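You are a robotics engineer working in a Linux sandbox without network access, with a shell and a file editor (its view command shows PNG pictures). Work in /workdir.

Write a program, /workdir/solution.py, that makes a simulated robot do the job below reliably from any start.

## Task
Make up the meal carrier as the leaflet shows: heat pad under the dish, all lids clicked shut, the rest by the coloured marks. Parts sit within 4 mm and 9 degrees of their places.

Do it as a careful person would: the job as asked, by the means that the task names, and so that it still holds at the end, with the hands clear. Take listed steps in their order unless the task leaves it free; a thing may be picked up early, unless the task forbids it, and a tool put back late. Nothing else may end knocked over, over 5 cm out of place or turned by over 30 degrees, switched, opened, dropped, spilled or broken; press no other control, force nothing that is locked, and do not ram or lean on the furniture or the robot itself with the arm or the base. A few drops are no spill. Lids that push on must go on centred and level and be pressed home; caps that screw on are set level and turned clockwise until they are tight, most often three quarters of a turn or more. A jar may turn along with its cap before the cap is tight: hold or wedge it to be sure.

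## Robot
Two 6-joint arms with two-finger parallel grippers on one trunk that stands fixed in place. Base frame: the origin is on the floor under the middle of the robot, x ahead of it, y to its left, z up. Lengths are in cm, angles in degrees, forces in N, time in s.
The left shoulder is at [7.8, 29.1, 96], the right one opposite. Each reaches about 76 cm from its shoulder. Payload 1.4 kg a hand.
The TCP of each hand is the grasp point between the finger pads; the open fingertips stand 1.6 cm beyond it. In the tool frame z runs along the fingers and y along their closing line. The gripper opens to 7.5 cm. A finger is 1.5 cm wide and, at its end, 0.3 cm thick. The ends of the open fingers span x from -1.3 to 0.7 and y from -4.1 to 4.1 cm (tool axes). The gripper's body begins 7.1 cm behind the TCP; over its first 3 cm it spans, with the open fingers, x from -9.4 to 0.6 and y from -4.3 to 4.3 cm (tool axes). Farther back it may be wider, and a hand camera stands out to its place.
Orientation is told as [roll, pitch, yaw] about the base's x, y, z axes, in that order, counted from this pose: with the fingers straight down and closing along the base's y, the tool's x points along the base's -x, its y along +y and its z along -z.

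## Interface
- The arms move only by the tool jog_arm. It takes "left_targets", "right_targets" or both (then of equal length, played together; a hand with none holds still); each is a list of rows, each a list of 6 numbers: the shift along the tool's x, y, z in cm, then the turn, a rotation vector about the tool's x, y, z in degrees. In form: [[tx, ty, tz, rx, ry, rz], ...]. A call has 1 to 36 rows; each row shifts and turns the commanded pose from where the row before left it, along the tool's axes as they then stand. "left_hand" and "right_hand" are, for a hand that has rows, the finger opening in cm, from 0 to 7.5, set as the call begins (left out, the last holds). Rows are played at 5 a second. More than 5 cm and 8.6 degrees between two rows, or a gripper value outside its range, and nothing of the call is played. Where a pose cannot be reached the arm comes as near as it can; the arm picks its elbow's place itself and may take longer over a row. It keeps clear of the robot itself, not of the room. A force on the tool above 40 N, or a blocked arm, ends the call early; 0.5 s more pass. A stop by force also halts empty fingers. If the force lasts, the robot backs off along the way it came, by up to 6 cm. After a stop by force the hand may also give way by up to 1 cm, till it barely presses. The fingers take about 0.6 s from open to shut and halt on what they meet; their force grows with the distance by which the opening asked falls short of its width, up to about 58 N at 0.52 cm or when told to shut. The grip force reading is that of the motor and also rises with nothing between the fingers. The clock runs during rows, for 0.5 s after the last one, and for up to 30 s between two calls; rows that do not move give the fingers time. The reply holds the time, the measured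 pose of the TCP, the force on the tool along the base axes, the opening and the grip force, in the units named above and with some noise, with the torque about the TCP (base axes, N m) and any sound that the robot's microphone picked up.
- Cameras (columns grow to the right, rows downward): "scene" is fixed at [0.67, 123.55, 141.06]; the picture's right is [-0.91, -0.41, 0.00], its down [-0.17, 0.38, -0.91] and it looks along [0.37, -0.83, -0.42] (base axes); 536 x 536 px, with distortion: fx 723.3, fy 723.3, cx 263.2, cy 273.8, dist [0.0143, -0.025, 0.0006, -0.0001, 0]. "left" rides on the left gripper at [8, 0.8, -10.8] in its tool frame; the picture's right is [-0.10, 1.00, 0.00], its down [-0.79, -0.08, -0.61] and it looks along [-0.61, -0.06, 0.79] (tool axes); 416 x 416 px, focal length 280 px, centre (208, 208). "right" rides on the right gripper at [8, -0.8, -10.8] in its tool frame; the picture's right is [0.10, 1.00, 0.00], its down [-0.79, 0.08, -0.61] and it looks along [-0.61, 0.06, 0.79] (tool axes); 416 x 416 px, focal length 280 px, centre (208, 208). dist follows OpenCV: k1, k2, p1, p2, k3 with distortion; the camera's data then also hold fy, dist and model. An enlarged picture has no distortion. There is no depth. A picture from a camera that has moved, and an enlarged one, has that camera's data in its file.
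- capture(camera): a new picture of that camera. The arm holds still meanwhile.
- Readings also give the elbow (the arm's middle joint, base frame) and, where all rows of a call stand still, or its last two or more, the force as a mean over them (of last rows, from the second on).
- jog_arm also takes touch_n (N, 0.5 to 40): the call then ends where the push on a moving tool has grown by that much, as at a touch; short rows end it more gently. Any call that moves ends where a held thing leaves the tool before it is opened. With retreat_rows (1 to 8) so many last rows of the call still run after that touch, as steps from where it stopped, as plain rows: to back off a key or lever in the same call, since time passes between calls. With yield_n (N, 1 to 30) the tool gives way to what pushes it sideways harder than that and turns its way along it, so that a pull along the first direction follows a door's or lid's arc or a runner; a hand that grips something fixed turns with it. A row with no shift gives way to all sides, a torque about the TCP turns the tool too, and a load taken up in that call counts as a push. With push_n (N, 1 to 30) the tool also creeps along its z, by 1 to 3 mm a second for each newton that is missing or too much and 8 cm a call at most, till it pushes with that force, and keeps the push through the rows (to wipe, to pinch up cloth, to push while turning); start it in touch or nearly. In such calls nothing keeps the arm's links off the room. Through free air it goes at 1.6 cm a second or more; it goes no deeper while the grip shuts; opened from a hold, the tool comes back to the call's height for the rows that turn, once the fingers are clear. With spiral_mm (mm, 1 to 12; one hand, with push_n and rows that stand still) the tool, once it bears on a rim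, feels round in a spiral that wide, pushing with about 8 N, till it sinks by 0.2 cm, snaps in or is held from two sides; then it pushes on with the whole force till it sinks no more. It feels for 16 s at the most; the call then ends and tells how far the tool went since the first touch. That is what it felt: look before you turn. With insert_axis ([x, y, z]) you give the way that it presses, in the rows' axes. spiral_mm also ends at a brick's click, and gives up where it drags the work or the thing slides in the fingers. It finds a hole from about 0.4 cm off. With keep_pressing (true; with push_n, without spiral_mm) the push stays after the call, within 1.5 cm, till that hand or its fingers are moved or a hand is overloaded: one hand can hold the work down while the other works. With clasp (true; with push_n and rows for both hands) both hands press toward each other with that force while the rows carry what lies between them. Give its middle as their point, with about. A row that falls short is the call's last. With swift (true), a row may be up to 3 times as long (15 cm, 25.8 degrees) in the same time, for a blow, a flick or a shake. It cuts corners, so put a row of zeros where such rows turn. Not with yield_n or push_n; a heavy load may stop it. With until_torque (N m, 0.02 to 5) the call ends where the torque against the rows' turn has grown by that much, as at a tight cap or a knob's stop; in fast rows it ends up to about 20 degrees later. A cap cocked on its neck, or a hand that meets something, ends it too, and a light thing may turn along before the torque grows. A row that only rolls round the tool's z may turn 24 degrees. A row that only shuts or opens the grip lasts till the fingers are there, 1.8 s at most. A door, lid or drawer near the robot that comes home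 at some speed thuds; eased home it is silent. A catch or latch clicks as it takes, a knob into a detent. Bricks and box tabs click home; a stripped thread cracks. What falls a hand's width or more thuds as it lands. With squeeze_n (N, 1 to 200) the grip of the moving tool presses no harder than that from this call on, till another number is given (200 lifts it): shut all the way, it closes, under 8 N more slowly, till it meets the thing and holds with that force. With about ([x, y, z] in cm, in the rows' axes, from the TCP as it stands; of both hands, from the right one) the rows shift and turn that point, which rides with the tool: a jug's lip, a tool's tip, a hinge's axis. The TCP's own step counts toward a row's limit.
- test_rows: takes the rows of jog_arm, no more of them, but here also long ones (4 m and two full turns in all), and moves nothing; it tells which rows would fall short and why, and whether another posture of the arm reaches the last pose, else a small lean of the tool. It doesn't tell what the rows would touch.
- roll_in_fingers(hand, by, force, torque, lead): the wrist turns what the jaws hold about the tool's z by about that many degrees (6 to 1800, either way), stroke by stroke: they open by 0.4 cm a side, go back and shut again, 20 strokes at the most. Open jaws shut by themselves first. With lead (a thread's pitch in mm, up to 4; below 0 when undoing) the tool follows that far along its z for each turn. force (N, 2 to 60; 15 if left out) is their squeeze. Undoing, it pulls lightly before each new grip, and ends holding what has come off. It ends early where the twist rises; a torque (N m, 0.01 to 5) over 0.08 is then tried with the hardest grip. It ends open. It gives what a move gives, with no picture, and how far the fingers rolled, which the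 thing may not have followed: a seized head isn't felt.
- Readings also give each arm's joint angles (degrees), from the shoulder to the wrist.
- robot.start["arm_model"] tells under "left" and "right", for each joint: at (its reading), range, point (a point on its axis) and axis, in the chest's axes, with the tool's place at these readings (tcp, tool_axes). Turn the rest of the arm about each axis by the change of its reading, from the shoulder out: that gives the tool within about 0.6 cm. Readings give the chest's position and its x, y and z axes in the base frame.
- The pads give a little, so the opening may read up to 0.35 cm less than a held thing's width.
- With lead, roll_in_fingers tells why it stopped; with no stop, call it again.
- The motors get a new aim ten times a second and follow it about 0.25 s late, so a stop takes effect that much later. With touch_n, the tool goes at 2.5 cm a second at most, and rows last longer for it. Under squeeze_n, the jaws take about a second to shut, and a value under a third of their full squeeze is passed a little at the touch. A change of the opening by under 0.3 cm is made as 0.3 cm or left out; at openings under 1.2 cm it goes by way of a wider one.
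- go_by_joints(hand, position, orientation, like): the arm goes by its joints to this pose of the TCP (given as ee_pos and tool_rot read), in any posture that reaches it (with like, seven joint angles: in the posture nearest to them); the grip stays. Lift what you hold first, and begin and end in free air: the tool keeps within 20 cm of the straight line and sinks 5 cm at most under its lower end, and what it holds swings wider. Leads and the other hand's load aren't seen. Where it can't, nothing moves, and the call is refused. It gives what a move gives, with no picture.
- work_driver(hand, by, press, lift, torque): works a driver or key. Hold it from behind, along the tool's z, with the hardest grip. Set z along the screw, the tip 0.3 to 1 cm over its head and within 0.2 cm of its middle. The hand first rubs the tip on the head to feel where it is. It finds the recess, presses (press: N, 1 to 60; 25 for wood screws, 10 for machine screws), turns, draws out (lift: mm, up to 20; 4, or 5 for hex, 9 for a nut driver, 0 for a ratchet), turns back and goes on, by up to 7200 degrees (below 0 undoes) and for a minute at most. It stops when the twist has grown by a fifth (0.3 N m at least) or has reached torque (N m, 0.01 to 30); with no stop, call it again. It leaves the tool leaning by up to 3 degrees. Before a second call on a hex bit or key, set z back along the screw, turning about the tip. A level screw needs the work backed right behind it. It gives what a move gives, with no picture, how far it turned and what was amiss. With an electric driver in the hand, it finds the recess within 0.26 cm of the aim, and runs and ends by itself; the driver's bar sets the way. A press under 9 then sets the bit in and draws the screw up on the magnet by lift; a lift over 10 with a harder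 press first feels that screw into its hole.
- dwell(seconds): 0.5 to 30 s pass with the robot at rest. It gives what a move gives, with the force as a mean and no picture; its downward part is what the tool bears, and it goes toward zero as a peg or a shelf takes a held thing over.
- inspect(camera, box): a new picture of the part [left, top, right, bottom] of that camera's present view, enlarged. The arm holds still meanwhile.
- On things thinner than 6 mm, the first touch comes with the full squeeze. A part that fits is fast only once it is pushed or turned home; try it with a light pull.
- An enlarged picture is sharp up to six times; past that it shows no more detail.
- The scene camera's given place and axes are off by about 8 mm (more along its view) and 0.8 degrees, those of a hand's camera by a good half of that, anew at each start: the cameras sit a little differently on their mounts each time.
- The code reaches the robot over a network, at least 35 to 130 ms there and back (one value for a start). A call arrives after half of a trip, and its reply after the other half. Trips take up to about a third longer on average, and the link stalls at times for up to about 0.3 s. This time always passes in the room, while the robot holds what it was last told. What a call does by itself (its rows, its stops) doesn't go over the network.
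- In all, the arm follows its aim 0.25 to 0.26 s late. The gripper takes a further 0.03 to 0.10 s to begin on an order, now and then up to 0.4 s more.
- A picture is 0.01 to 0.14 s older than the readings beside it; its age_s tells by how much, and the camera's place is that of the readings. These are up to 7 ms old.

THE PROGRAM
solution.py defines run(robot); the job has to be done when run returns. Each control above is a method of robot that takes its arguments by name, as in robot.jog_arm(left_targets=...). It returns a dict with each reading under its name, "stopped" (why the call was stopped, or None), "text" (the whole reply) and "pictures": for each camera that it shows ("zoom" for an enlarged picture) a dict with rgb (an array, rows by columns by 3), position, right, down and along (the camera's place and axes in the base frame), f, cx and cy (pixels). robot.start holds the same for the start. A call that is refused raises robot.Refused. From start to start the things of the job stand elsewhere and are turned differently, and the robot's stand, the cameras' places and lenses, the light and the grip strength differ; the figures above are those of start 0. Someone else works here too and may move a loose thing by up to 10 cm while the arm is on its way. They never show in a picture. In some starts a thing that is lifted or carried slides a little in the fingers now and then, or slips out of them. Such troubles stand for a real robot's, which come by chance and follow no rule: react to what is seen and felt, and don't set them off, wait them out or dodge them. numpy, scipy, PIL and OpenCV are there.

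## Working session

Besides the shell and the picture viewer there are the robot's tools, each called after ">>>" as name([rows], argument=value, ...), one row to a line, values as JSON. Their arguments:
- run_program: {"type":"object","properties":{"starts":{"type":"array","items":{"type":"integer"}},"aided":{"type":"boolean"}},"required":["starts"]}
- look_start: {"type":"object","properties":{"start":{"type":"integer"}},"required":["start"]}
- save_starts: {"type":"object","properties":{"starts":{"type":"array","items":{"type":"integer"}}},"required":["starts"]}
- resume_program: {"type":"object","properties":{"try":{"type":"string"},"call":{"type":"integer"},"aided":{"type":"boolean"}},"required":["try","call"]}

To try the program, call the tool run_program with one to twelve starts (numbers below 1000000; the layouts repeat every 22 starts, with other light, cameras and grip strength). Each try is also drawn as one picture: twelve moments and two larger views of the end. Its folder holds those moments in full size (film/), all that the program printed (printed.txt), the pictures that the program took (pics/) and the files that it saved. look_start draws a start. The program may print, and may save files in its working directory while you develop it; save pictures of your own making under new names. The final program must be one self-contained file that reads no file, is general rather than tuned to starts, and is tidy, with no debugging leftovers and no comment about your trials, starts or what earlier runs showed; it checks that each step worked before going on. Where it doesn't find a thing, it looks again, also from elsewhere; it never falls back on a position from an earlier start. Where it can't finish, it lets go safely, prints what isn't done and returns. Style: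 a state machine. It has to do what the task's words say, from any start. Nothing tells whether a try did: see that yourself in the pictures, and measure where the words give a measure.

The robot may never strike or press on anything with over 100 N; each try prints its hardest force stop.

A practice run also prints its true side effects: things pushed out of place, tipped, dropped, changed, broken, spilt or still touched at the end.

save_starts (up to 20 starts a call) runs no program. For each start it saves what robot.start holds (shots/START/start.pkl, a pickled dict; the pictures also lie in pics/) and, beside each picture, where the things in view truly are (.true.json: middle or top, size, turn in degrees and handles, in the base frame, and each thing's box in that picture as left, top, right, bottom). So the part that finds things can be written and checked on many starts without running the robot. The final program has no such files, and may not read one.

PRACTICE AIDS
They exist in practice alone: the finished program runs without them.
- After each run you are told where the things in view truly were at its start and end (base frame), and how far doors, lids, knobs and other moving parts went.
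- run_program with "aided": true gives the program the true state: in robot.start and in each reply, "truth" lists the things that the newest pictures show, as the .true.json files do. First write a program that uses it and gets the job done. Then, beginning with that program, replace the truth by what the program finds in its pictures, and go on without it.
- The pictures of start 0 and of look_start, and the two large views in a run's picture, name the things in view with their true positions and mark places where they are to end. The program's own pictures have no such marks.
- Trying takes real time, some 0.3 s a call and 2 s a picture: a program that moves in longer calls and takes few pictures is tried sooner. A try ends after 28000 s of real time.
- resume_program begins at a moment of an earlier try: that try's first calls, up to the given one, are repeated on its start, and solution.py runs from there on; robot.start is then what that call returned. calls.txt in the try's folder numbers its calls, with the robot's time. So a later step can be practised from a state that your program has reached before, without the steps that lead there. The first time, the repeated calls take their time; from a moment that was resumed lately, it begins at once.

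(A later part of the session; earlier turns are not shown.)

```bash
cd /workdir && ls && wc -l src/*.py && cat harness.py mk.py ed.py && cat src/a_head.py src/b_shapes.py
```

```text
__pycache__
ba.py
build.py
c1.py
dev.py
devlib.py
dv.py
ed.py
err1.py
err2.py
err3.py
err4.py
err5.py
harness.py
id1.py
id2.py
jl.py
k1.py
kin.py
m1.pkl
m1.py
m2.pkl
m2.py
m3.py
m4.py
meas.py
mk.py
mont.py
p1.py
pics
pm.py
r0.py
r1.py
r2.py
r3.py
r4.py
r5.py
runs
s1.py
shots
solution.py
src
start0
t1.py
t2.py
t3.py
t4.py
t5.py
t6.py
tab.py
v005b.pkl
vis0.py
   71 src/a_head.py
  291 src/b_shapes.py
  244 src/c_vision.py
   83 src/d_kin.py
  141 src/e_joints.py
  183 src/f_arm.py
  121 src/g_plan.py
  163 src/h_world.py
  213 src/i_job.py
 1510 total
import sys,pickle,time,os,traceback,re,json
sys.path.insert(0,'/workdir')
import build
from build import *
np.set_printoptions(precision=2,suppress=True,linewidth=200)
class Proxy:
    def __init__(s,r,n=0): s.r=r;s.n=n;s.start=r.start;s.Refused=r.Refused;s.log=[];s.t=0
    def __getattr__(s,k):
        f=getattr(s.r,k)
        def g(**kw):
            s.n+=1;rep=f(**kw);s.t=rep.get('time_s',s.t)
            for p in rep.get('pictures',{}).values(): p['call']=s.n
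            s.log.append((s.n,k,kw,{a:b for a,b in rep.items() if a!='pictures'}))
            if k not in('capture','inspect'):
                extra=[l for l in rep['text'].split('\n') if not re.match(r'(left_|right_|time_s|chest |left joints|right joints)',l) and l.strip()]
                if rep.get('stopped') or any(w in rep['text'].lower() for w in('heard','sound','click','thud')): print('   !',s.n,rep.get('stopped'),extra)
            return rep
        return g
FITS=[];P=None
_vi=View.__init__
def vi(s,picture,pose,balance): _vi(s,picture,pose,balance);s.call=picture.get('call');s.balance=balance;s.pic=picture
View.__init__=vi
_fi=Fit.__init__
def fi(s,thing,guess,cov,views,others=(),*a,**k):
    _fi(s,thing,guess,cov,views,others,*a,**k)
    if QUIET[0]: return
    v=views[0] if views else None
    if v is not None and v.call:
        FITS.append(dict(call=v.call,name=thing.name,pose=s.pose,guess=guess,view=v.pose,hits=s.hits,count=s.count,balance=v.balance,free=np.packbits(v.free>.5),others=[(o.name,o.pose) for o in others if o is not thing]))
        if not os.path.exists(f'v{v.call}.pkl'): pickle.dump(dict(v.pic,rgb=cv2.imencode('.png',v.pic['rgb'])[1]),open(f'v{v.call}.pkl','wb'))
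    print(f'   fit@{v.call if v else 0} {thing.name} {s.hits}/{s.count} d',difference(s.pose,guess),'' if thing.name=='carrier' else f'at {s.pose[:3,3]} lean {lean_of(s.pose):.1f}')
Fit.__init__=fi
QUIET=[False]
def quiet(cls,name):
    f=getattr(cls,name)
    def g(*a,**k):
        old=QUIET[0];QUIET[0]=True
        try: return f(*a,**k)
        finally: QUIET[0]=old
    setattr(cls,name,g)
quiet(World,'claim');quiet(World,'calibrate')
_se=Arm.settle
def se(s,carried,goal,tol,*a,**k):
    n=P.n;m0=difference(goal,s.tool@carried);r=_se(s,carried,goal,tol,*a,**k);m=difference(goal,s.tool@carried);print(f'   settle {P.n-n} calls',m0[:3],'->',np.r_[m[:2]+m[2]*s.slant(carried)[0][:2],m[2:]]);return r
Arm.settle=se
_ri=Arm.rise
def ri(s,h,*a,**k):
    t=s.tool;r=_ri(s,h,*a,**k);print(f'   rise {h:.2f} ->',difference(s.tool@TIP,t@TIP)[:3],'F',s.force.round(0),'w',s.width);return r
Arm.rise=ri
_cr=Arm.creep
def cr(s,carried,goal,*a,**k):
    t=s.tool@carried;r=_cr(s,carried,goal,*a,**k);print(f'   creep from',difference(t,goal)[:3],'to',difference(s.tool@carried,goal)[:3],'z %.2f'%(s.tool@carried)[2,3],'F',s.force.round(0));return r
Arm.creep=cr
def save(job,name):
    for a in job.world.arms: a.robot=None
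    rb=getattr(job,'robot',None);job.robot=None
    pickle.dump((job,name),open(f'ck{P.n}.pkl','wb'));job.robot=rb
    for a in job.world.arms: a.robot=P
def go(robot,resume=None,stop=None,prepare=None):
    global P
    t0=time.time();real=sys.stdout;sys.stdout=open('log.txt','w')
    if resume:
        job,name=pickle.load(open(f'/workdir/runs/{resume[0]}/ck{resume[1]}.pkl','rb'));P=Proxy(robot,resume[1]);job.robot=P
        for a in job.world.arms: a.robot=P
        fresh=make_parts(job.world.carrier)
        for p,q in zip(job.world.parts,fresh):
            for k,v in vars(q).items():
                if k not in('pose','done','tries','host','stand') or not hasattr(p,k): setattr(p,k,v)
        state=getattr(job,name)
    else: P=Proxy(robot);job=Job(P);state=job.survey
    if prepare: state=prepare(job,state) or state
    try:
        while state:
            name=state.__name__
            if name!='survey': save(job,name)
            if stop and stop(job,name): break
            if name!='choose': print(f'[{P.n} t={P.t:.0f} r={time.time()-t0:.0f}] {name} {job.part.name if job.part else ""}',flush=True)
            state=state()
            if name=='choose' and state and state.__name__=='approach':
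                T=job.transfer;g=T.grip;print(f'== {job.part.name} try {job.part.tries} {T.arm.hand} cost {T.cost:.2f} tilt {180-lean_of(g.pose):.0f} twist {g.twist} depth {T.depth:.1f} sag',T.arm.sag,T.arm.friction)
    except Exception as e:
        if isinstance(e,Unfinished): print('UNFINISHED',e)
        else: traceback.print_exc(file=sys.stdout)
    finally:
        pickle.dump((FITS,P.log),open('log.pkl','wb'));end=f'END {P.n} {P.t} {time.time()-t0:.0f} tries {"".join(str(p.tries) for p in job.world.parts)} not done {sum(not p.done for p in job.world.parts)}'
        print(end);sys.stdout.close();sys.stdout=real;print(end,[l.strip()[:150] for l in open('log.txt') if l.startswith('UNFIN') or 'Error' in l])
import glob
def text(): return '\n\n\n'.join(open(f).read().strip('\n') for f in sorted(glob.glob('/workdir/src/*.py')))+'\n'
if __name__=='__main__': open('/workdir/build.py','w').write(text())
def sub(f,a,b,n=1):
    f=f if '/' in f or f.endswith('.py') else __import__('glob').glob(f'/workdir/src/{f}_*.py')[0]
    s=open(f).read();assert a in s,(f,a);open(f,'w').write(s.replace(a,b) if n==0 else s.replace(a,b,n))
def between(f,a,b,new):
    f=__import__('glob').glob(f'/workdir/src/{f}_*.py')[0]
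    s=open(f).read();i=s.index(a);j=s.index(b,i+len(a)) if b else len(s);open(f,'w').write(s[:i]+new+s[j:])
"""Makes up the meal carrier as its leaflet shows.

Lengths are in cm and angles in degrees. Poses are 4 x 4 matrices. The world
frame is the carrier's: origin in the middle of its top, x away from the robot,
y to the left, z up.
"""
import copy
import math
from functools import cached_property, lru_cache

import cv2
import numpy as np
from scipy.ndimage import gaussian_filter1d
from scipy.spatial.transform import Rotation


# ---------------------------------------------------------------- poses

def shift(x=0.0, y=0.0, z=0.0):
    pose = np.eye(4)
    pose[:3, 3] = x, y, z
    return pose


def turn(axis, degrees):
    i, j = {"x": (1, 2), "y": (2, 0), "z": (0, 1)}[axis]
    cos, sin = math.cos(math.radians(degrees)), math.sin(math.radians(degrees))
    pose = np.eye(4)
    pose[i, i], pose[i, j], pose[j, i], pose[j, j] = cos, -sin, sin, cos
    return pose


def inverse(pose):
    result = np.eye(4)
    result[:3, :3] = pose[:3, :3].T
    result[:3, 3] = -pose[:3, :3].T @ pose[:3, 3]
    return result


def apply(pose, points):
    return np.asarray(points, float) @ pose[:3, :3].T + pose[:3, 3]


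def nudged(pose, step):
    """The pose shifted by step[:3] and turned about its own origin by step[3:], in outer axes."""
    result = pose.copy()
    result[:3, :3] = cv2.Rodrigues(np.radians(np.asarray(step[3:], float)))[0] @ pose[:3, :3]
    result[:3, 3] += step[:3]
    return result


def difference(goal, pose):
    """The step for which nudged(pose, step) is the goal."""
    rotation = Rotation.from_matrix(goal[:3, :3] @ pose[:3, :3].T)
    return np.r_[goal[:3, 3] - pose[:3, 3], rotation.as_rotvec(degrees=True)]


def yaw_of(pose):
    return math.degrees(math.atan2(pose[1, 0], pose[0, 0]))


def lean_of(pose):
    return math.degrees(math.acos(min(1.0, pose[2, 2])))


def upright(pose, height):
    return shift(pose[0, 3], pose[1, 3], height) @ turn("z", yaw_of(pose))


FINGERS_DOWN = turn("y", 180)


# ---------------------------------------------------------------- shapes

def outline(half_x, half_y, radius, per_corner=12):
    """Points round a rounded rectangle, anticlockwise."""
    angle = (np.arange(4)[:, None] + np.linspace(0, 1, per_corner + 1)).ravel() * np.pi / 2
    corner = np.repeat([[1, 1], [-1, 1], [-1, -1], [1, -1]], per_corner + 1, axis=0)
    return corner * [half_x - radius, half_y - radius] + radius * np.c_[np.cos(angle), np.sin(angle)]


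def sample_loop(corners, spacing):
    """Evenly spaced points along a closed polygon, and its direction at each."""
    steps = np.roll(corners, -1, axis=0) - corners
    lengths = np.linalg.norm(steps, axis=1) + 1e-9
    ends = np.cumsum(lengths)
    count = int(np.clip(ends[-1] / spacing, 20, 110))
    along = (np.arange(count) + 0.5) * ends[-1] / count
    i = np.searchsorted(ends, along)
    directions = steps[i] / lengths[i, None]
    return corners[i] + directions * (along - ends[i] + lengths[i])[:, None], directions


class Solid:
    """A convex stack of rounded rectangles, each given as height, half sizes and corner radius."""

    def __init__(self, colour, layers, at=(0, 0), hollows=()):
        self.colour, self.at, self.hollows = colour, np.array(at, float), hollows
        self.layers = np.array(layers, float)
        self.corners = np.vstack([np.c_[outline(a, b, r) + at, np.full(52, z)] for z, a, b, r in layers])
        self.low, self.high = self.layers[0, 0], self.layers[-1, 0]
        _, self.half_x, self.half_y, self.radius = self.layers[np.argmax(self.layers[:, 1])]
        self.middle = np.r_[self.at, (self.low + self.high) / 2]
        self.bound = np.linalg.norm(self.corners - self.middle, axis=1).max()

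    def distance(self, points):
        local = np.abs(points - self.middle)
        x, y = local[..., 0] - self.half_x + self.radius, local[..., 1] - self.half_y + self.radius
        side = np.hypot(np.maximum(x, 0), np.maximum(y, 0)) + np.minimum(np.maximum(x, y), 0) - self.radius
        end = local[..., 2] - (self.high - self.low) / 2
        result = np.hypot(np.maximum(side, 0), np.maximum(end, 0)) + np.minimum(np.maximum(side, end), 0)
        for hollow in self.hollows:
            result = np.maximum(result, -hollow.distance(points))
        return result

    def hides(self, points, eye, margin):
        rays = eye - points
        lengths = np.linalg.norm(rays, axis=1)
        rays = rays / lengths[:, None]
        nearest = np.sum((self.middle - points) * rays, axis=1)
        close = np.linalg.norm(points + rays * nearest[:, None] - self.middle, axis=1) < self.bound + margin
        first = np.clip(nearest - self.bound, 0.25, lengths)[close]
        last = np.clip(nearest + self.bound, 0.25, lengths)[close]
        along = first[:, None] + (last - first)[:, None] * np.linspace(0, 1, 32) ** 1.5
        result = np.zeros(len(points), bool)
        result[close] = self.distance(points[close, None] + rays[close, None] * along[..., None]).min(axis=1) < margin
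        return result


def disc(colour, radius, low, high, bevel=0.0, at=(0, 0)):
    top = radius - bevel
    layers = [(low, radius, radius, radius), (high - bevel, radius, radius, radius), (high, top, top, top)]
    return Solid(colour, layers if bevel else layers[:2], at)


def cone(colour, bottom, top, low, high):
    return Solid(colour, [(low, bottom, bottom, bottom), (high, top, top, top)])


def block(colour, half_x, half_y, radius, low, high, rounding=0.0, at=(0, 0), hollows=()):
    layers = []
    for angle in np.radians([-90, -60, -30, 0, 0, 30, 60, 90] if rounding else [-90, 90]):
        lower = len(layers) < (4 if rounding else 1)
        inset = rounding * (1 - math.cos(angle))
        height = (low + rounding if lower else high - rounding) + rounding * math.sin(angle)
        layers.append((height, half_x - inset, half_y - inset, max(radius - inset, 0.01)))
    return Solid(colour, layers, at, hollows)


class Loaf(Solid):
    """A solid that is rounded all over, and widest at a quarter of its height."""

    def __init__(self, colour, half_x, half_y, height):
        super().__init__(colour, [(0, half_x, half_y, half_y), (height, half_x, half_y, half_y)])
        around, up = np.meshgrid(np.radians(np.arange(0, 360, 9)), np.radians(np.arange(-85, 86, 10)))
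        x, y, z = (np.sign(wave) * np.abs(wave) ** power
                   for wave, power in ((np.cos(around), 0.76), (np.sin(around), 0.76), (np.sin(up), 0.57)))
        girth = np.cos(up) ** 0.57
        z = height / 4 * (1 + z * np.where(z > 0, 2.85, 1))
        self.corners = np.c_[(half_x * girth * x).ravel(), (half_y * girth * y).ravel(), z.ravel()]


class Line:
    """A level closed line on a thing, with the colours within and without where they are known.
    Of some lines only the side toward the eye shows."""

    def __init__(self, half_x, half_y, radius, height, at=(0, 0), within=None, without=None, near_only=False):
        corners = np.c_[outline(half_x, half_y, radius) + at, np.full(52, height)]
        self.points, self.directions = sample_loop(corners, 0.35)
        self.change = np.zeros(3) if within is None else np.subtract(without, within)
        self.near_only = near_only

    def facing(self, eye):
        return (np.cross(eye - self.points, self.directions)[:, 2] > 0) | (not self.near_only)


def ring(radius, height, at=(0, 0), within=None, without=None):
    return Line(radius, radius, radius, height, at, within, without)


class Thing:
    """Solids and lines with a pose. It looks the same after a turn by its period; 0 stands for round."""

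    def __init__(self, name, solids, lines=(), period=0, tint=None):
        self.name, self.solids, self.lines, self.period = name, solids, list(lines), period
        self.height = max([solid.high for solid in solids], default=0)
        self.bound = max([np.linalg.norm(solid.corners, axis=1).max() for solid in solids], default=0)
        self.tint = tint or (solids[0] if solids else None)
        self.pose = None

    def distance(self, points):
        local = apply(inverse(self.pose), points)
        return np.min([solid.distance(local) for solid in self.solids], axis=0)


class Hold:
    """A way to take a part: how wide it is there, where the fingertips meet it, the hand's yaws on it,
    and how far along the part they may go when the place itself is out of reach."""

    def __init__(self, width, height, at=(0, 0), yaws=None, slide=0):
        self.width, self.height, self.at, self.yaws, self.slide = width, height, at, yaws, slide


class Part(Thing):
    """A thing to be put in. Its seat is a pose on its host, and it goes in by `depth` to get there,
    the last `entry` of that with little room."""

    def __init__(self, name, solids, lines, holds, squeeze, period=0, tint=None):
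        super().__init__(name, solids, lines, period, tint)
        self.holds, self.squeeze = holds, squeeze
        self.host = self.seat = self.depth = self.entry = self.stand = None
        self.snaps = self.done = False
        self.tries = 0

    def on(self, host, seat, depth, snaps=False):
        self.host, self.seat, self.depth, self.entry, self.snaps = host, seat, depth, depth, snaps
        return self

    def into(self, carrier, pocket=None, raised=0.0, yaw=0):
        _, at, *_, depth = {**ROUND_POCKETS, **OBLONG_POCKETS}[pocket or self.name]
        return self.on(carrier, shift(*at, raised - depth) @ turn("z", yaw), depth - raised)


GREY, DARK, WHITE = (118, 121, 130), (45, 46, 50), (215, 208, 199)
ORANGE, GREEN, YELLOW, TEAL = (195, 125, 42), (105, 150, 60), (195, 170, 55), (56, 135, 140)
GOLD, PURPLE, BROWN, PINK = (205, 178, 65), (132, 85, 155), (95, 60, 38), (205, 146, 157)
RED, BLUE, CRUST, PASTA = (185, 55, 50), (45, 88, 170), (165, 112, 55), (170, 132, 50)

# Round pockets: colour of the mark, place, radius of the hole, radii of the mark, depth.
ROUND_POCKETS = {
    "soup pot": (ORANGE, (8.8, 13.5), 2.6, 2.6, 3.1, 2.2),
    "pea pot": (GREEN, (8.8, 5.3), 2.6, 2.6, 3.1, 2.2),
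    "custard pot": (YELLOW, (8.8, -2.9), 2.6, 2.6, 3.1, 2.2),
    "cup": (TEAL, (8.8, -12.5), 2.6, 2.6, 3.1, 2.6),
    "butter": (GOLD, (1.8, -8.2), 1.9, 1.9, 2.3, 0.8),
    "jam": (PURPLE, (-3.8, -8.2), 1.9, 1.9, 2.3, 0.8),
    "salt": (WHITE, (3.0, -14.8), 1.2, 1.2, 1.6, 1.6),
    "pepper": (BROWN, (-0.8, -14.8), 1.2, 1.2, 1.6, 1.6),
    "peg": (PINK, (-4.8, -14.8), 0.45, 0.9, 1.3, 1.6),
}
# Oblong pockets: colour of the stripe on the floor, place, half sizes, depth.
OBLONG_POCKETS = {
    "dish": (None, (-1.0, 10.3), 4.4, 5.9, 3.0),
    "roll": (None, (-1.0, -0.7), 4.45, 2.7, 1.2),
    "fork": (RED, (-9.7, 8.8), 1.5, 8.1, 0.8),
    "spoon": (BLUE, (-9.7, -8.8), 1.5, 8.1, 0.8),
}
TABLE, TRAY_FLOOR = -3.6, -3.2


def make_carrier():
    hollows, lines = [], []
    for colour, at, hole, inner, outer, depth in ROUND_POCKETS.values():
        hollows.append(disc(None, hole, -depth, 5, at=at))
        lines += [ring(outer, 0, at, colour, GREY), ring(inner, 0, at, DARK if hole == inner else GREY, colour)]
    for stripe, at, half_x, half_y, depth in OBLONG_POCKETS.values():
        hollows.append(block(None, half_x, half_y, 0.3, -depth, 5, at=at))
        lines.append(Line(half_x, half_y, 0.3, 0, at, DARK, GREY))
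        if stripe:
            lines.append(Line(0.4, 7.5, 0.01, 0.03 - depth, at, stripe, GREY))
    x, y = OBLONG_POCKETS["dish"][1]
    ribs = [block(None, 0.17, 5.15, 0.01, -3, -2.6, at=(x + side, y)) for side in (-2.93, 2.93)]
    carrier = Thing("carrier", [block(None, 13, 18, 1.5, TABLE, 0, hollows=hollows)] + ribs, lines)
    carrier.pose = np.eye(4)
    return carrier


def make_leaflet():
    """The room that is kept free for the leaflet, which leans back behind the carrier."""
    leaflet = Thing("leaflet", [block(WHITE, 2, 21.5, 0.01, 0, 30, at=(2, 0))])
    leaflet.pose = shift(17.6, 0, TABLE) @ turn("y", 17)
    return leaflet


def make_tray():
    body = block(None, 15.55, 12.5, 1.0, 0, 1.0, hollows=[block(None, 15.2, 12.15, 0.7, TRAY_FLOOR - TABLE, 5)])
    return Thing("tray", [body], [Line(15.5, 12.45, 1.0, 1.0), Line(15.2, 12.15, 0.7, 0.8)], 180)


def make_pot(name, colour, height, inner, grip_height):
    return Part(name, [cone(colour, 2.42, 2.5, 0, height)], [ring(2.5, height), ring(inner, height)],
                [Hold(5, grip_height)], 20, tint=disc(colour, 2.4, 0, height - 2))


def make_portion(name, colour):
    return Part(name, [cone(colour, 1.75, 1.8, 0.7, 1.9), cone(WHITE, 1.7, 1.75, 0, 0.7)], [ring(1.8, 1.9)],
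                [Hold(3.6, 1.0)], 10)


def make_shaker(name, colour):
    return Part(name, [disc(colour, 1.06, 0, 3.55), disc(WHITE, 1.1, 3.55, 4.5, 0.3)], [ring(0.8, 4.5)],
                [Hold(2.2, 2.3)], 20)


def make_cutlery(name, colour):
    solids = [block(colour, 4.65, 1.2, 0.55, 0, 2, 0.53, at=(-3.1, 0)), block(None, 3.1, 1.3, 1.0, 0.6, 1.4, at=(4.7, 0))]
    return Part(name, solids, [], [Hold(2.4, 0.95, (-2.3, 0), (0, 180))], 30, 360)


def make_parts(carrier):
    """The parts in the order of the leaflet."""
    pad = Part("heat pad", [block(RED, 2.5, 5.4, 0.53, 0, 1.6, 0.5)], [], [Hold(5, 0.5, yaws=(90,), slide=2.5)], 15, 180)
    pad.into(carrier, "dish").entry = 0.4
    walls = [Hold(0.26, 3.0, (4.12, 0), (-90, 90)), Hold(0.26, 3.0, (0, 5.62), (0, 180))]
    dish = Part("dish", [block(WHITE, 4.25, 5.75, 0.75, 0, 4.6, hollows=[block(None, 3.99, 5.49, 0.5, 2.6, 9)])],
                [Line(3.99, 5.49, 0.5, 4.6, (0, 0), PASTA, WHITE, True), Line(3.99, 5.49, 0.5, 2.6, (0, 0), PASTA, WHITE)],
                walls, 40, 180, block(PASTA, 3, 4.2, 1, 2.6, 3.4))
    dish.into(carrier, raised=pad.height)
    cover = Part("dish lid", [block(BLUE, 4.62, 6.11, 1.0, 0, 1.16, 0.45), block(WHITE, 0.6, 2.4, 0.1, 1.16, 2.83)],
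                 [Line(0.6, 2.4, 0.1, 2.83)], [Hold(1.2, 1.4, yaws=(90,))], 40, 180)
    cover.on(dish, shift(z=dish.height - 0.85), 0.85, True)
    cup = make_pot("cup", TEAL, 8, 2.2, 5.0).into(carrier)
    pots = [make_pot(name, ROUND_POCKETS[name][0], 5, 2.3, 2.7).into(carrier)
            for name in ("custard pot", "pea pot", "soup pot")]
    spout = Part("cup lid", [disc(TEAL, 2.9, 0, 1.14), disc(WHITE, 1.0, 1.14, 2.33)],
                 [ring(2.9, 1.14), ring(1.0, 2.33), ring(0.44, 2.33)], [Hold(5.8, 0.2)], 30)
    spout.on(cup, shift(z=cup.height - 0.85), 0.85, True)
    lids = [Part("snap lid", [disc(WHITE, 2.95, 0, 1.1, 0.12)], [ring(2.9, 1.05)], [Hold(5.9, 0.2)], 30)
            .on(pot, shift(z=pot.height - 0.85), 0.85, True) for pot in pots]
    bands = [ring(0.4, 1.6 * number + height, (0, 0), *colours) for number in range(8)
             for height, colours in ((0.75, (RED, WHITE)), (1.45, (WHITE, RED)))]
    straw = Part("straw", [disc(WHITE, 0.4, 0, 13.5)], bands, [Hold(0.8, 10.2)], 8, tint=disc(None, 0.4, 0, 13.5))
    straw.on(spout, shift(z=-6.85), 9.18)
    straw.stand = Thing("holder", [disc(WHITE, 1.1, 0, 3.5)], [ring(1.1, 3.5)])
    roll = Part("roll", [Loaf(CRUST, 4.25, 2.5, 4)], [], [Hold(5, 1.4, yaws=(0,))], 4, 180).into(carrier)
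    peg = Part("peg", [disc(PINK, 0.88, 1.6, 3.4, 0.1), disc(PINK, 0.4, 0, 1.6)], [], [Hold(1.8, 1.9)], 25).into(carrier)
    peg.stand = Thing("holder", [disc(WHITE, 1.1, -0.2, 1.6)])
    return [pad, dish, cover, cup, *pots, spout, *lids, straw,
            make_portion("jam", PURPLE).into(carrier), make_portion("butter", GOLD).into(carrier), roll,
            peg, make_shaker("pepper", BROWN).into(carrier), make_shaker("salt", WHITE).into(carrier),
            make_cutlery("spoon", BLUE).into(carrier, yaw=-90), make_cutlery("fork", RED).into(carrier, yaw=-90)]


# The outline that a hand's camera sees of a finger, y counted from its pad.
FINGER_OUTLINE = np.array([[0.76, 2.1, -4.7], [0.66, 0.73, -1.15], [0.66, 0.24, 1.59],
                           [0.54, 0.02, 1.62], [-0.63, -0.04, 1.4], [-4.37, 0.17, -2.8]])
# Cuts across a finger: z, from x to x, thickness.
FINGER_CUTS = np.array([[1.6, -0.7, 0.66, 0.28], [-1.15, -3.0, 0.7, 0.75], [-4.7, -6.1, 0.8, 2.15], [-6.9, -9.9, 0.8, 2.5]])
OPEN = 7.5


def finger_pieces(width):
    """The corners of convex pieces that cover both fingers and their rail, in the tool frame."""
    pieces = [np.array([(x, y, z) for x in (-9.9, 0.9) for y in (-6.5, 6.5) for z in (-6.8, -9)])]
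    for side in (1, -1):
        for cuts in zip(FINGER_CUTS, FINGER_CUTS[1:]):
            pieces.append(np.array([(x, side * (width / 2 + y), z) for z, back, front, thick in cuts
                                    for x in (back, front) for y in (0, thick)]))
    return pieces


def make_fingers():
    lines = []
    for side in (1, -1):
        corners = (FINGER_OUTLINE + (0, OPEN / 2, 0)) * (1, side, 1)
        for start, end, count in zip(corners, corners[1:], (24, 20, 3, 3, 24)):
            line = ring(1, 0, within=DARK, without=GREY)
            line.points = np.linspace(start, end, count + 4)[2:-2]
            line.directions = np.tile(side * (end - start) / np.linalg.norm(end - start), (count, 1))
            lines.append(line)
    return Thing("fingers", [], lines)
```

```bash
cd /workdir && cat src/c_vision.py src/d_kin.py src/e_joints.py
```

```text
# ---------------------------------------------------------------- seeing

def chroma(rgb):
    """Two numbers for a colour that do not change with the shading."""
    log = np.log(np.asarray(rgb, np.float32) + 12)
    return np.stack([(log[..., 0] - log[..., 1]) * 0.707, (log[..., 0] + log[..., 1] - 2 * log[..., 2]) * 0.408], -1)


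def look_up(image, pixels):
    flat = np.asarray(pixels, np.float32).reshape(-1, 2)
    padded = np.zeros((-(-len(flat) // 512) * 512 or 512, 2), np.float32)
    padded[:len(flat)] = flat
    values = cv2.remap(image, padded.reshape(-1, 512, 2), None, cv2.INTER_LINEAR)
    return values.reshape(len(padded), -1)[:len(flat)].reshape(pixels.shape[:-1] + image.shape[2:])


class View:
    """A picture with its camera's pose; `free` is 1 where the robot's own hand is not in the way."""

    def __init__(self, picture, pose, balance):
        self.rgb = picture["rgb"].astype(np.float32) * np.float32(balance)
        self.pose, self.focal = pose, picture["f"]
        self.centre = np.array([picture["cx"], picture["cy"]]) - 0.5
        self.free = np.zeros(self.rgb.shape[:2], np.float32)
        self.free[4:-4, 4:-4] = 1
        self.chroma = chroma(cv2.GaussianBlur(self.rgb, (0, 0), 0.8))

    @cached_property
    def grain(self):
        """Near an edge, the unit vector at twice the angle of its normal; elsewhere about zero."""
        log = np.log(self.rgb + 25)
        fine, wide = cv2.GaussianBlur(log, (0, 0), 0.9), cv2.GaussianBlur(log, (0, 0), 3)
        dx, dy = (cv2.Sobel(fine - 0.7 * wide, cv2.CV_32F, *order) / 8 for order in ((1, 0), (0, 1)))
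        xx, yy, xy = (np.sum(product, axis=2) for product in (dx * dx, dy * dy, dx * dy))
        grain = np.dstack([xx - yy, 2 * xy]) / (xx + yy + 0.0008)[..., None]
        return cv2.GaussianBlur(grain, (0, 0), 1.6)

    def likeness(self, colour):
        """How well each pixel has the colour, from 0 to 1."""
        hue = chroma(colour)
        size = np.linalg.norm(hue)
        if size < 0.1:
            bright = np.clip(self.rgb.mean(axis=2) / 40 - 1.8, 0, 1)
            return bright * np.exp(-0.5 * np.sum((self.chroma - hue) ** 2, axis=2) / 0.08 ** 2)
        along, across = self.chroma @ hue / size ** 2, self.chroma @ (hue[::-1] * np.float32([-1, 1])) / size ** 2
        angle = np.arctan2(across, along) / (0.14 + 0.045 / size)
        return np.clip(3.3 * along - 1.2, 0, 1) * np.clip(5 - 2 * along, 0, 1) * np.exp(-0.5 * angle ** 2)

    def project(self, points):
        local = (points - self.pose[:3, 3]) @ self.pose[:3, :3]
        return self.centre + self.focal * local[..., :2] / np.maximum(local[..., 2:], 0.5)

    def cover(self, corners, border=7):
        hull = cv2.convexHull(np.clip(self.project(corners), -3000, 3000).round().astype(np.int32))
        cv2.fillConvexPoly(self.free, hull, 0)
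        cv2.polylines(self.free, [hull], True, 0, border)


class Edges:
    """Points on the edges that a view should show of a thing, in the thing's own frame."""

    def __init__(self, thing, pose, view, others=()):
        points, directions, changes, hues, owners = [], [], [], [], []

        def add(where, way, change, hue, owner):
            for column, value in zip((points, directions, changes, hues), (where, way, change, hue)):
                column.append(np.broadcast_to(value, (len(where), len(np.atleast_2d(value)[0]))))
            owners.append(np.full(len(where), owner))

        for number, solid in enumerate(thing.solids):
            if solid.colour is not None:
                hull = cv2.convexHull(view.project(apply(pose, solid.corners)).astype(np.float32),
                                      clockwise=True, returnPoints=False).ravel()
                hue = chroma(solid.colour)
                add(*sample_loop(solid.corners[hull], 0.3), np.zeros(3), hue * (np.linalg.norm(hue) > 0.2), number)
        eye = view.pose[:3, 3]
        for line in thing.lines:
            facing = line.facing(apply(inverse(pose), eye))
            add(line.points[facing], line.directions[facing], line.change, np.zeros(2), -1)
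        self.points, self.directions, self.changes, self.hues = map(np.vstack, (points, directions, changes, hues))
        owners = np.concatenate(owners)
        world = apply(pose, self.points)
        seen = look_up(view.free, view.project(world)) > 0.9
        for number, solid in enumerate(thing.solids):
            test = seen & (owners != number)
            seen[test] = ~solid.hides(self.points[test], apply(inverse(pose), eye), -0.03)
        for other in (other for other in others if other is not thing):
            back = inverse(other.pose)
            for solid in other.solids if seen.any() else ():
                margin = 0.0 if solid.hollows else 0.12
                seen[seen] = ~solid.hides(apply(back, world[seen]), apply(back, eye), margin)
        self.share = seen.mean()
        self.points, self.directions = self.points[seen], self.directions[seen]
        self.changes, self.hues = self.changes[seen], self.hues[seen]

    def pixels(self, pose, view):
        """Where the points fall in the picture, and the outward normals there."""
        pixels = view.project(apply(pose, self.points))
        along = view.project(apply(pose, self.points + 0.01 * self.directions)) - pixels
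        return pixels, along[:, ::-1] * [-1, 1] / (np.linalg.norm(along, axis=1, keepdims=True) + 1e-9)

    def measure(self, pose, view, reach):
        """For each point, how many pixels farther out the picture's edge lies, and whether there is one."""
        pixels, normals = self.pixels(pose, view)
        offsets = np.arange(-reach - 3, reach + 3.01, 0.5)
        probes = pixels[:, None] + offsets[:, None] * normals[:, None]
        slope = gaussian_filter1d(look_up(view.rgb, probes), 1.3, axis=1, order=1, mode="nearest") * 2
        strength = np.linalg.norm(slope, axis=2) + 1e-6
        known = np.linalg.norm(self.changes, axis=1, keepdims=True)
        agreement = np.einsum("nsc,nc->ns", slope, self.changes / (known + 1e-9)) / strength
        weight = np.where(known > 0, np.clip(2.5 * agreement - 0.75, 0, 1), 1)
        tint = np.einsum("nsc,nc->ns", look_up(view.chroma, probes), self.hues)
        fall = (np.roll(tint, 4, axis=1) - np.roll(tint, -4, axis=1)) / (np.sum(self.hues ** 2, axis=1)[:, None] + 1e-9)
        weight = weight * np.where(self.hues.any(axis=1)[:, None], np.clip(0.1 + 3 * fall, 0.05, 1), 1)
        peak = (strength > np.roll(strength, 1, axis=1)) & (strength >= np.roll(strength, -1, axis=1))
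        merit = peak * (np.abs(offsets) <= reach) * weight * strength ** 2 / (strength ** 2 + 80)
        merit *= look_up(view.free, probes) > 0.9
        best = np.argmax(merit * np.exp(-0.5 * (offsets / reach) ** 2), axis=1).clip(1, len(offsets) - 2)
        rows = np.arange(len(best))
        before, top, after = (strength[rows, best + k] for k in (-1, 0, 1))
        found = offsets[best] + 0.25 * np.clip((before - after) / np.minimum(before - 2 * top + after, -1e-6), -1, 1)
        return found, merit[rows, best] > 0.1


class Fit:
    """Refines a thing's pose by its edges in some views, from a guess with the given covariance."""

    def __init__(self, thing, guess, covariance, views, others=(), reaches=(5, 3, 2, 2), start=None):
        prior = np.linalg.inv(covariance)
        self.pose = guess if start is None else start
        for number, reach in enumerate(reaches):
            if number % 2 == 0:
                edges = [Edges(thing, self.pose, view, others) for view in views]
            rows, misses, count = [np.zeros((0, 6))], [np.zeros(0)], 0
            for edge, view in zip(edges, views):
                if len(edge.points):
                    found, good = edge.measure(self.pose, view, reach)
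                    rows.append(self.gradient(edge, view)[good])
                    misses.append(found[good])
                    count += len(good)
            rows, misses = np.vstack(rows), np.concatenate(misses)
            step, pull = np.zeros(6), prior @ difference(guess, self.pose)
            for scale in (0.5, 0.3, 0.2, 0.2):
                weight = 1 / (1 + ((misses - rows @ step) / (scale * reach)) ** 2)
                information = prior + rows.T @ (rows * weight[:, None]) / 0.8 ** 2
                step = np.linalg.solve(information, rows.T @ (misses * weight) / 0.8 ** 2 + pull)
            self.pose = nudged(self.pose, step)
        self.covariance = np.linalg.inv(information)
        self.count, self.hits = count, int(np.sum(np.abs(misses - rows @ step) < 0.8))
        self.quality = self.hits / max(count, 20)

    def gradient(self, edge, view):
        world = apply(self.pose, edge.points)
        pixels, normals = edge.pixels(self.pose, view)
        depth = (world - view.pose[:3, 3]) @ view.pose[:3, 2]
        local = np.c_[normals * view.focal, -np.sum(normals * (pixels - view.centre), axis=1)] / depth[:, None]
        push = local @ view.pose[:3, :3].T
        return np.c_[push, np.radians(np.cross(world - self.pose[:3, 3], push))]


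def spread(*deviations):
    return np.diag(np.square(deviations))


def search_carrier(view, heights):
    """The carrier's rough pose: the level place at which its coloured marks match the picture best."""
    cells = 3
    ahead = view.pose[:2, 3] + 22 * view.pose[:2, 2] / np.linalg.norm(view.pose[:2, 2])
    grid = np.mgrid[-36:36:1 / cells, -36:36:1 / cells].transpose(1, 2, 0) + ahead
    marks = []
    for yaw in range(-30, 31, 3):
        mark = np.zeros((38 * cells, 44 * cells, 2), np.float32)
        for colour, at, _, inner, outer, _ in ROUND_POCKETS.values():
            x, y = (apply(turn("z", yaw), (*at, 0))[:2] + (19, 22)) * cells * 16
            cv2.circle(mark, (int(y), int(x)), int((inner + outer) * cells * 8), chroma(colour).tolist(), 1, cv2.LINE_8, 4)
        marks.append((yaw, cv2.GaussianBlur(mark, (0, 0), 0.8)))
    best = (-1, None)
    for height in heights:
        pixels = view.project(np.dstack([grid, np.full(grid.shape[:2], height)]))
        flat = look_up(view.chroma, pixels)
        flat = flat - cv2.GaussianBlur(flat, (0, 0), 2.5)
        flat *= (look_up(view.free, pixels) / (np.linalg.norm(flat, axis=2) + 0.12))[..., None]
        for yaw, mark in marks:
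            _, match, _, (column, row) = cv2.minMaxLoc(cv2.matchTemplate(flat, mark, cv2.TM_CCORR))
            if match > best[0]:
                best = (match, shift(*(grid[row, column] + (19, 22)), height) @ turn("z", yaw))
    return best[1]



def tint_points(thing):
    """Points within the thing that show its colour from every side."""
    solid = thing.tint
    box = np.mgrid[-1:1:5j, -1:1:5j, -1:1:3j].reshape(3, -1).T
    points = solid.middle + box * [0.85 * solid.half_x, 0.85 * solid.half_y, 0.35 * (solid.high - solid.low)]
    return points[solid.distance(points) < -0.02][::2]


def search(thing, views, places, others=()):
    """The level poses, out of the places and all yaws, at which the views show the thing best, each with its score."""
    yaws = np.arange(-thing.period / 2, thing.period / 2, min(10, 40 / thing.bound)) if thing.period else [0]
    masks = []
    for view in views:
        masked = copy.copy(view)
        masked.free = view.free.copy()
        for other in others:
            for solid in other.solids:
                if solid.colour is not None:
                    masked.cover(apply(other.pose, solid.corners), 1)
        masks.append(masked.free)
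    tinted = thing.tint.colour is not None
    maps = [np.dstack([view.likeness(thing.tint.colour) * mask if tinted else mask, mask, view.grain * mask[..., None]])
            for view, mask in zip(views, masks)]

    def colour_score(spots, points):
        sums = sum(look_up(layers[..., :2], view.project(spots[:, None] + points)).mean(axis=1)
                   for view, layers in zip(views, maps))
        return sums[:, 0] / (sums[:, 1] + 0.15)

    def edge_score(spots, pose):
        sums, count = np.zeros((len(spots), 2)), 1
        for view, layers in zip(views, maps):
            edges = Edges(thing, pose, view)
            if len(edges.points):
                points, normals = apply(pose, edges.points)[::2] - pose[:3, 3], edges.pixels(pose, view)[1][::2]
                doubled = np.c_[normals[:, 0] ** 2 - normals[:, 1] ** 2, 2 * normals[:, 0] * normals[:, 1]]
                values = look_up(layers, view.project(spots[:, None] + points))
                sums += np.c_[np.einsum("snc,nc->s", values[..., 2:], doubled), values[..., 1].sum(axis=1)]
                count = max(count, len(points) / edges.share)
        return np.maximum(sums[:, 0], 0) / (sums[:, 1] + 0.4 * count)

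    if tinted:
        places = places[colour_score(places, thing.tint.middle[None]) > 0.3]
    found = []
    for yaw in yaws:
        colours = colour_score(places, apply(turn("z", yaw), tint_points(thing))) if tinted else np.ones(len(places))
        spots, colours = places[colours > 0.35], colours[colours > 0.35]
        _, blocks = np.unique(np.floor(spots / (7, 7, 0.2)), axis=0, return_inverse=True)
        for number in np.unique(blocks):
            inside = spots[blocks == number]
            scores = colours[blocks == number] * edge_score(inside, shift(*inside.mean(axis=0)) @ turn("z", yaw))
            found += [(scores[i], shift(*inside[i]) @ turn("z", yaw)) for i in np.argsort(-scores)[:1]]
    return sorted(found, key=lambda item: -item[0])

# ---------------------------------------------------------------- the arms

class Kinematics:
    """One arm in the robot's base frame.

    Its six angles are azimuth, shoulder, elbow, wrist pitch, wrist yaw and roll,
    counted alike for the left and the right arm.
    """
    MOVING = [0, 1, 3, 4, 5, 6]
    ZERO = np.array([0, 0, 0, 0, 90.0, 0])

    def __init__(self, model, chest):
        point = np.array(model["point"])[self.MOVING] + chest
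        axis = np.array(model["axis"])[self.MOVING]
        side = np.sign(axis[0, 2])
        self.sign = np.array([side, 1, 1, 1, -side, side])
        self.low, self.high = np.sort([self.angles(r) for r in np.transpose(model["range"])], axis=0)
        self.shoulder = shift(point[0, 0], point[0, 1], point[1, 2])
        self.offset = np.linalg.norm((point[1] - point[0])[:2])
        self.upper = np.linalg.norm(point[2] - point[1])
        self.fore = np.linalg.norm(point[3] - point[2])
        bend = math.acos((point[2] - point[1]) @ (point[3] - point[2]) / self.upper / self.fore)
        self.straight = self.angles(model["at"])[2] - math.degrees(bend)
        wrist = point[4] - axis[4] * ((point[4] - point[3]) @ axis[4])
        self.link = np.linalg.norm(wrist - point[3])
        self.tool = np.array(model["tool_axes"]) @ (np.array(model["tcp"]) + chest - wrist)

    def angles(self, reading):
        return self.sign * (np.array(reading)[self.MOVING] - self.ZERO)

    def reading(self, q):
        return np.insert(self.sign * q + self.ZERO, 2, 0).tolist()

    def forward(self, q):
        upper, fore = math.radians(q[1]), math.radians(q[1] + q[2] - self.straight)
        reach = self.offset + self.upper * math.sin(upper) + self.fore * math.sin(fore)
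        height = self.upper * math.cos(upper) + self.fore * math.cos(fore)
        return (self.shoulder @ turn("z", q[0]) @ shift(reach, 0, height) @ turn("y", q[1] + q[2] + q[3] - 180)
                @ shift(z=-self.link) @ turn("x", q[4]) @ FINGERS_DOWN @ turn("z", q[5]) @ shift(*self.tool))

    def backward(self, pose):
        """The angles for a pose of the TCP; a pose that is too far gives a straight elbow."""
        wrist = apply(pose, -self.tool) - self.shoulder[:3, 3]
        azimuth = math.degrees(math.atan2(wrist[1], wrist[0]))
        m = turn("z", -azimuth) @ pose @ FINGERS_DOWN
        pitch, yaw = math.atan2(m[0, 2], m[2, 2]), -math.asin(np.clip(m[1, 2], -1, 1))
        roll = -math.atan2(m[1, 0], m[1, 1])
        reach = math.hypot(wrist[0], wrist[1]) - self.offset + self.link * math.sin(pitch)
        height = wrist[2] + self.link * math.cos(pitch)
        cos = (reach ** 2 + height ** 2 - self.upper ** 2 - self.fore ** 2) / (2 * self.upper * self.fore)
        bend = math.acos(np.clip(cos, -1, 1))
        upper = math.atan2(reach, height) - math.atan2(self.fore * math.sin(bend), self.upper + self.fore * math.cos(bend))
        shoulder, elbow = math.degrees(upper), math.degrees(bend) + self.straight
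        return np.array([azimuth, shoulder, elbow, 180 + math.degrees(pitch) - shoulder - elbow,
                         math.degrees(yaw), math.degrees(roll)])

    def margin(self, q):
        """How far the nearest joint is from its end, or the elbow from being straight."""
        return min(np.min(q - self.low), np.min(self.high - q), q[2] - self.straight - 6)


def slopes(function, values):
    """How the pose that the function gives changes with each of its values."""
    pose = function(values)
    columns = []
    for step in np.eye(len(values)) * 1e-3:
        moved = function(values + step)
        spin = moved[:3, :3] @ pose[:3, :3].T
        columns.append(np.r_[moved[:3, 3] - pose[:3, 3], np.degrees([spin[2, 1], spin[0, 2], spin[1, 0]])])
    return np.transpose(columns) * 1e3


def read_pose(reply, hand):
    roll, pitch, yaw = reply[hand + "_tool_rot"]
    return shift(*reply[hand + "_ee_pos"]) @ turn("z", yaw) @ turn("y", pitch) @ turn("x", roll) @ FINGERS_DOWN


def camera_pose(picture):
    pose = shift(*picture["position"])
    pose[:3, :3] = Rotation.from_matrix(np.c_[picture["right"], picture["down"], picture["along"]]).as_matrix()
    return pose


SHOULDER, ELBOW, WRIST = 1, 2, [3, 4, 5]


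class Joints:
    """Drives one arm by its joint angles and makes up for their friction.

    A joint at rest stays put while its command is within a band, `sag` +- `friction` from its reading.
    """
    BACKLASH = np.array([0.13, 0, 0, 0, 0, 0])

    def __init__(self, robot, hand):
        self.robot, self.hand = robot, hand
        self.kin = Kinematics(robot.start["arm_model"][hand], np.array(robot.start["chest position"]))
        self.sag = self.unloaded_sag = np.array([0, 0.05, -0.7, 0.35, 0, 0])
        self.friction = np.array([0.35, 1.75, 1.0, 1.15, 1.15, 0.9])
        self.sag_doubt = np.full(6, 0.3)
        self.breakaway = {1: np.full(6, 0.2), -1: np.full(6, 0.2)}
        self.command = self.q = self.kin.backward(read_pose(robot.start, hand))
        self.sliding = np.zeros(6), np.zeros(6)
        self.synchronous = True
        self.heard = ""
        self.take(robot.start)

    def take(self, reply):
        """Keeps the readings of a reply; the TCP's place refines the rounded joint angles."""
        q = self.kin.angles(reply[self.hand + "_joint angles"])
        weight = np.array([100, 100, 100, 25, 25, 25])
        a = slopes(self.kin.forward, q) * weight[:, None]
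        miss = difference(read_pose(reply, self.hand), self.kin.forward(q)) * weight
        self.note(q + np.linalg.solve(a.T @ a + np.eye(6) * 1000, a.T @ miss))
        self.width = reply[self.hand + "_grip_width"]
        self.force = np.array(reply.get(self.hand + "_mean force", reply[self.hand + "_ft_force"]))

    def note(self, motors):
        self.motors = motors
        self.q = np.clip(self.q, motors - self.BACKLASH, motors + self.BACKLASH)

    def relaxed(self, q, command):
        """The command in the middle of each joint's band; a joint with backlash keeps its command."""
        return np.where(self.BACKLASH > 0, command, q + self.sag)

    def play(self, commands, grip=None, **options):
        """Plays the commanded joint angles, one a row, or more rows where the step is too long."""
        rows, pose, last = [], self.kin.forward(self.command), self.command
        for command in commands:
            step = difference(self.kin.forward(command), pose)
            count = int(max(np.linalg.norm(step[:3]) / 4.5, np.linalg.norm(step[3:]) / 7.8)) + 1
            for q in np.linspace(last, command, count + 1)[1:]:
                goal = self.kin.forward(q)
                rows.append((difference(inverse(pose) @ goal, np.eye(4)).round(5).tolist(), q))
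                pose = goal
            last = command
        if grip is not None:
            options[self.hand + "_hand"] = float(np.clip(grip, 0, OPEN))
        for first in range(0, len(rows), 36):
            batch = rows[first:first + 36]
            reply = self.robot.jog_arm(**{self.hand + "_targets": [row for row, _ in batch]}, **options)
            self.command = batch[-1][1]
            self.take(reply)
            self.heard += reply["text"]
            if reply["stopped"] or "push_n" in options:
                self.command, self.synchronous = self.motors, False
                break
        return reply

    def stay(self, rows, **options):
        return self.play([self.command] * rows, **options)

    def shut(self, squeeze):
        """Closes the fingers on a thing, whose weight will then change the sag."""
        for _ in range(6):
            before = self.width
            self.stay(1, grip=0, squeeze_n=squeeze)
            if before - self.width < 0.05:
                break
        self.unloaded_sag, self.sag_doubt = self.sag, self.sag_doubt + [0, 0.4, 0.4, 0.3, 0.1, 0.1]

    def release(self, opening):
        self.sag, self.sag_doubt = self.unloaded_sag, self.sag_doubt + 0.1
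        self.play([self.relaxed(self.q, self.command)] * 3, grip=opening)

    def back_off(self, height):
        """After a call that has changed the robot's commanded pose: rises, and makes that pose known again."""
        start = self.kin.forward(self.motors)
        row = (0.75 * start[2, :3]).tolist() + [0, 0, 0]
        for _ in range(10):
            self.take(self.robot.jog_arm(**{self.hand + "_targets": [row] * 2}))
            if self.kin.forward(self.motors)[2, 3] > start[2, 3] + height:
                break
        command = self.motors + self.sag
        pose = self.kin.forward(command)
        angles = Rotation.from_matrix((pose @ FINGERS_DOWN)[:3, :3]).as_euler("xyz", degrees=True)
        self.take(self.robot.go_by_joints(hand=self.hand, position=pose[:3, 3].tolist(), orientation=angles.tolist(),
                                          like=self.kin.reading(command)))
        self.command, self.synchronous = command, True

    def follow(self, path, learn=True, **options):
        """Moves the links through the joint angles of the path; each motor leads by its friction."""
        commands, way, run, anchor = [], np.zeros(6), np.zeros(6), self.q
        start, lead = self.q, self.command - self.q
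        for q in path:
            step = np.where(np.abs(q - anchor) > 0.06, q - anchor, 0)
            turned = (step != 0) & (np.sign(step) != way)
            way = np.where(turned, np.sign(step), way)
            run = np.where(turned, 0, run) + np.abs(step)
            lead = np.where(turned, self.sag + way * (self.friction + self.BACKLASH), lead)
            if not commands:
                commands.append(anchor + lead)
            commands.append(q + lead)
            anchor = anchor + step
        last = commands[-1]
        reply = self.play(commands + [last] * 2 + [self.relaxed(path[-1], last)], **options)
        self.sag_doubt = np.hypot(self.sag_doubt, 0.004 * np.linalg.norm(path[-1] - start))
        self.sliding = last - self.motors, way * (run > 0.35)
        if learn and not reply["stopped"]:
            self.learn()
        return reply

    def learn(self):
        """Corrects the bands of the joints that were sliding at the end of the last move."""
        lag, way = self.sliding
        miss = np.clip(lag - self.sag - way * self.friction, -0.6 - 2 * self.sag_doubt, 0.6 + 2 * self.sag_doubt)
        variance = np.minimum(self.sag_doubt ** 2 + 0.02, 0.5)
        gain = np.abs(way) * variance / (variance + 0.08)
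        self.sag = self.sag + gain * miss
        self.friction = np.clip(self.friction + 0.3 * way * (1 - gain) * miss, 0.15, 3)
        self.sag_doubt = np.sqrt(variance * (1 - gain))

    def tap(self, step):
        """Makes a very small step: the command leaves the band for a moment only."""
        way = np.sign(step) * (np.abs(step) > 0.06)
        start, middle = self.q, self.relaxed(self.q + step * np.abs(way), self.command)
        breakaway = np.where(way > 0, self.breakaway[1], self.breakaway[-1])
        pulse = self.relaxed(start, self.command) + way * (self.friction + breakaway + np.abs(step) / 0.8)
        self.play([pulse, pulse, middle, middle])
        went = (self.q - start) * way
        short = np.where(went < 0.03, np.maximum(np.abs(step), 0.3), np.abs(step) - went)
        for sign, values in self.breakaway.items():
            values += 0.7 * np.clip(short, -0.5, 0.5) * (way == sign)
```

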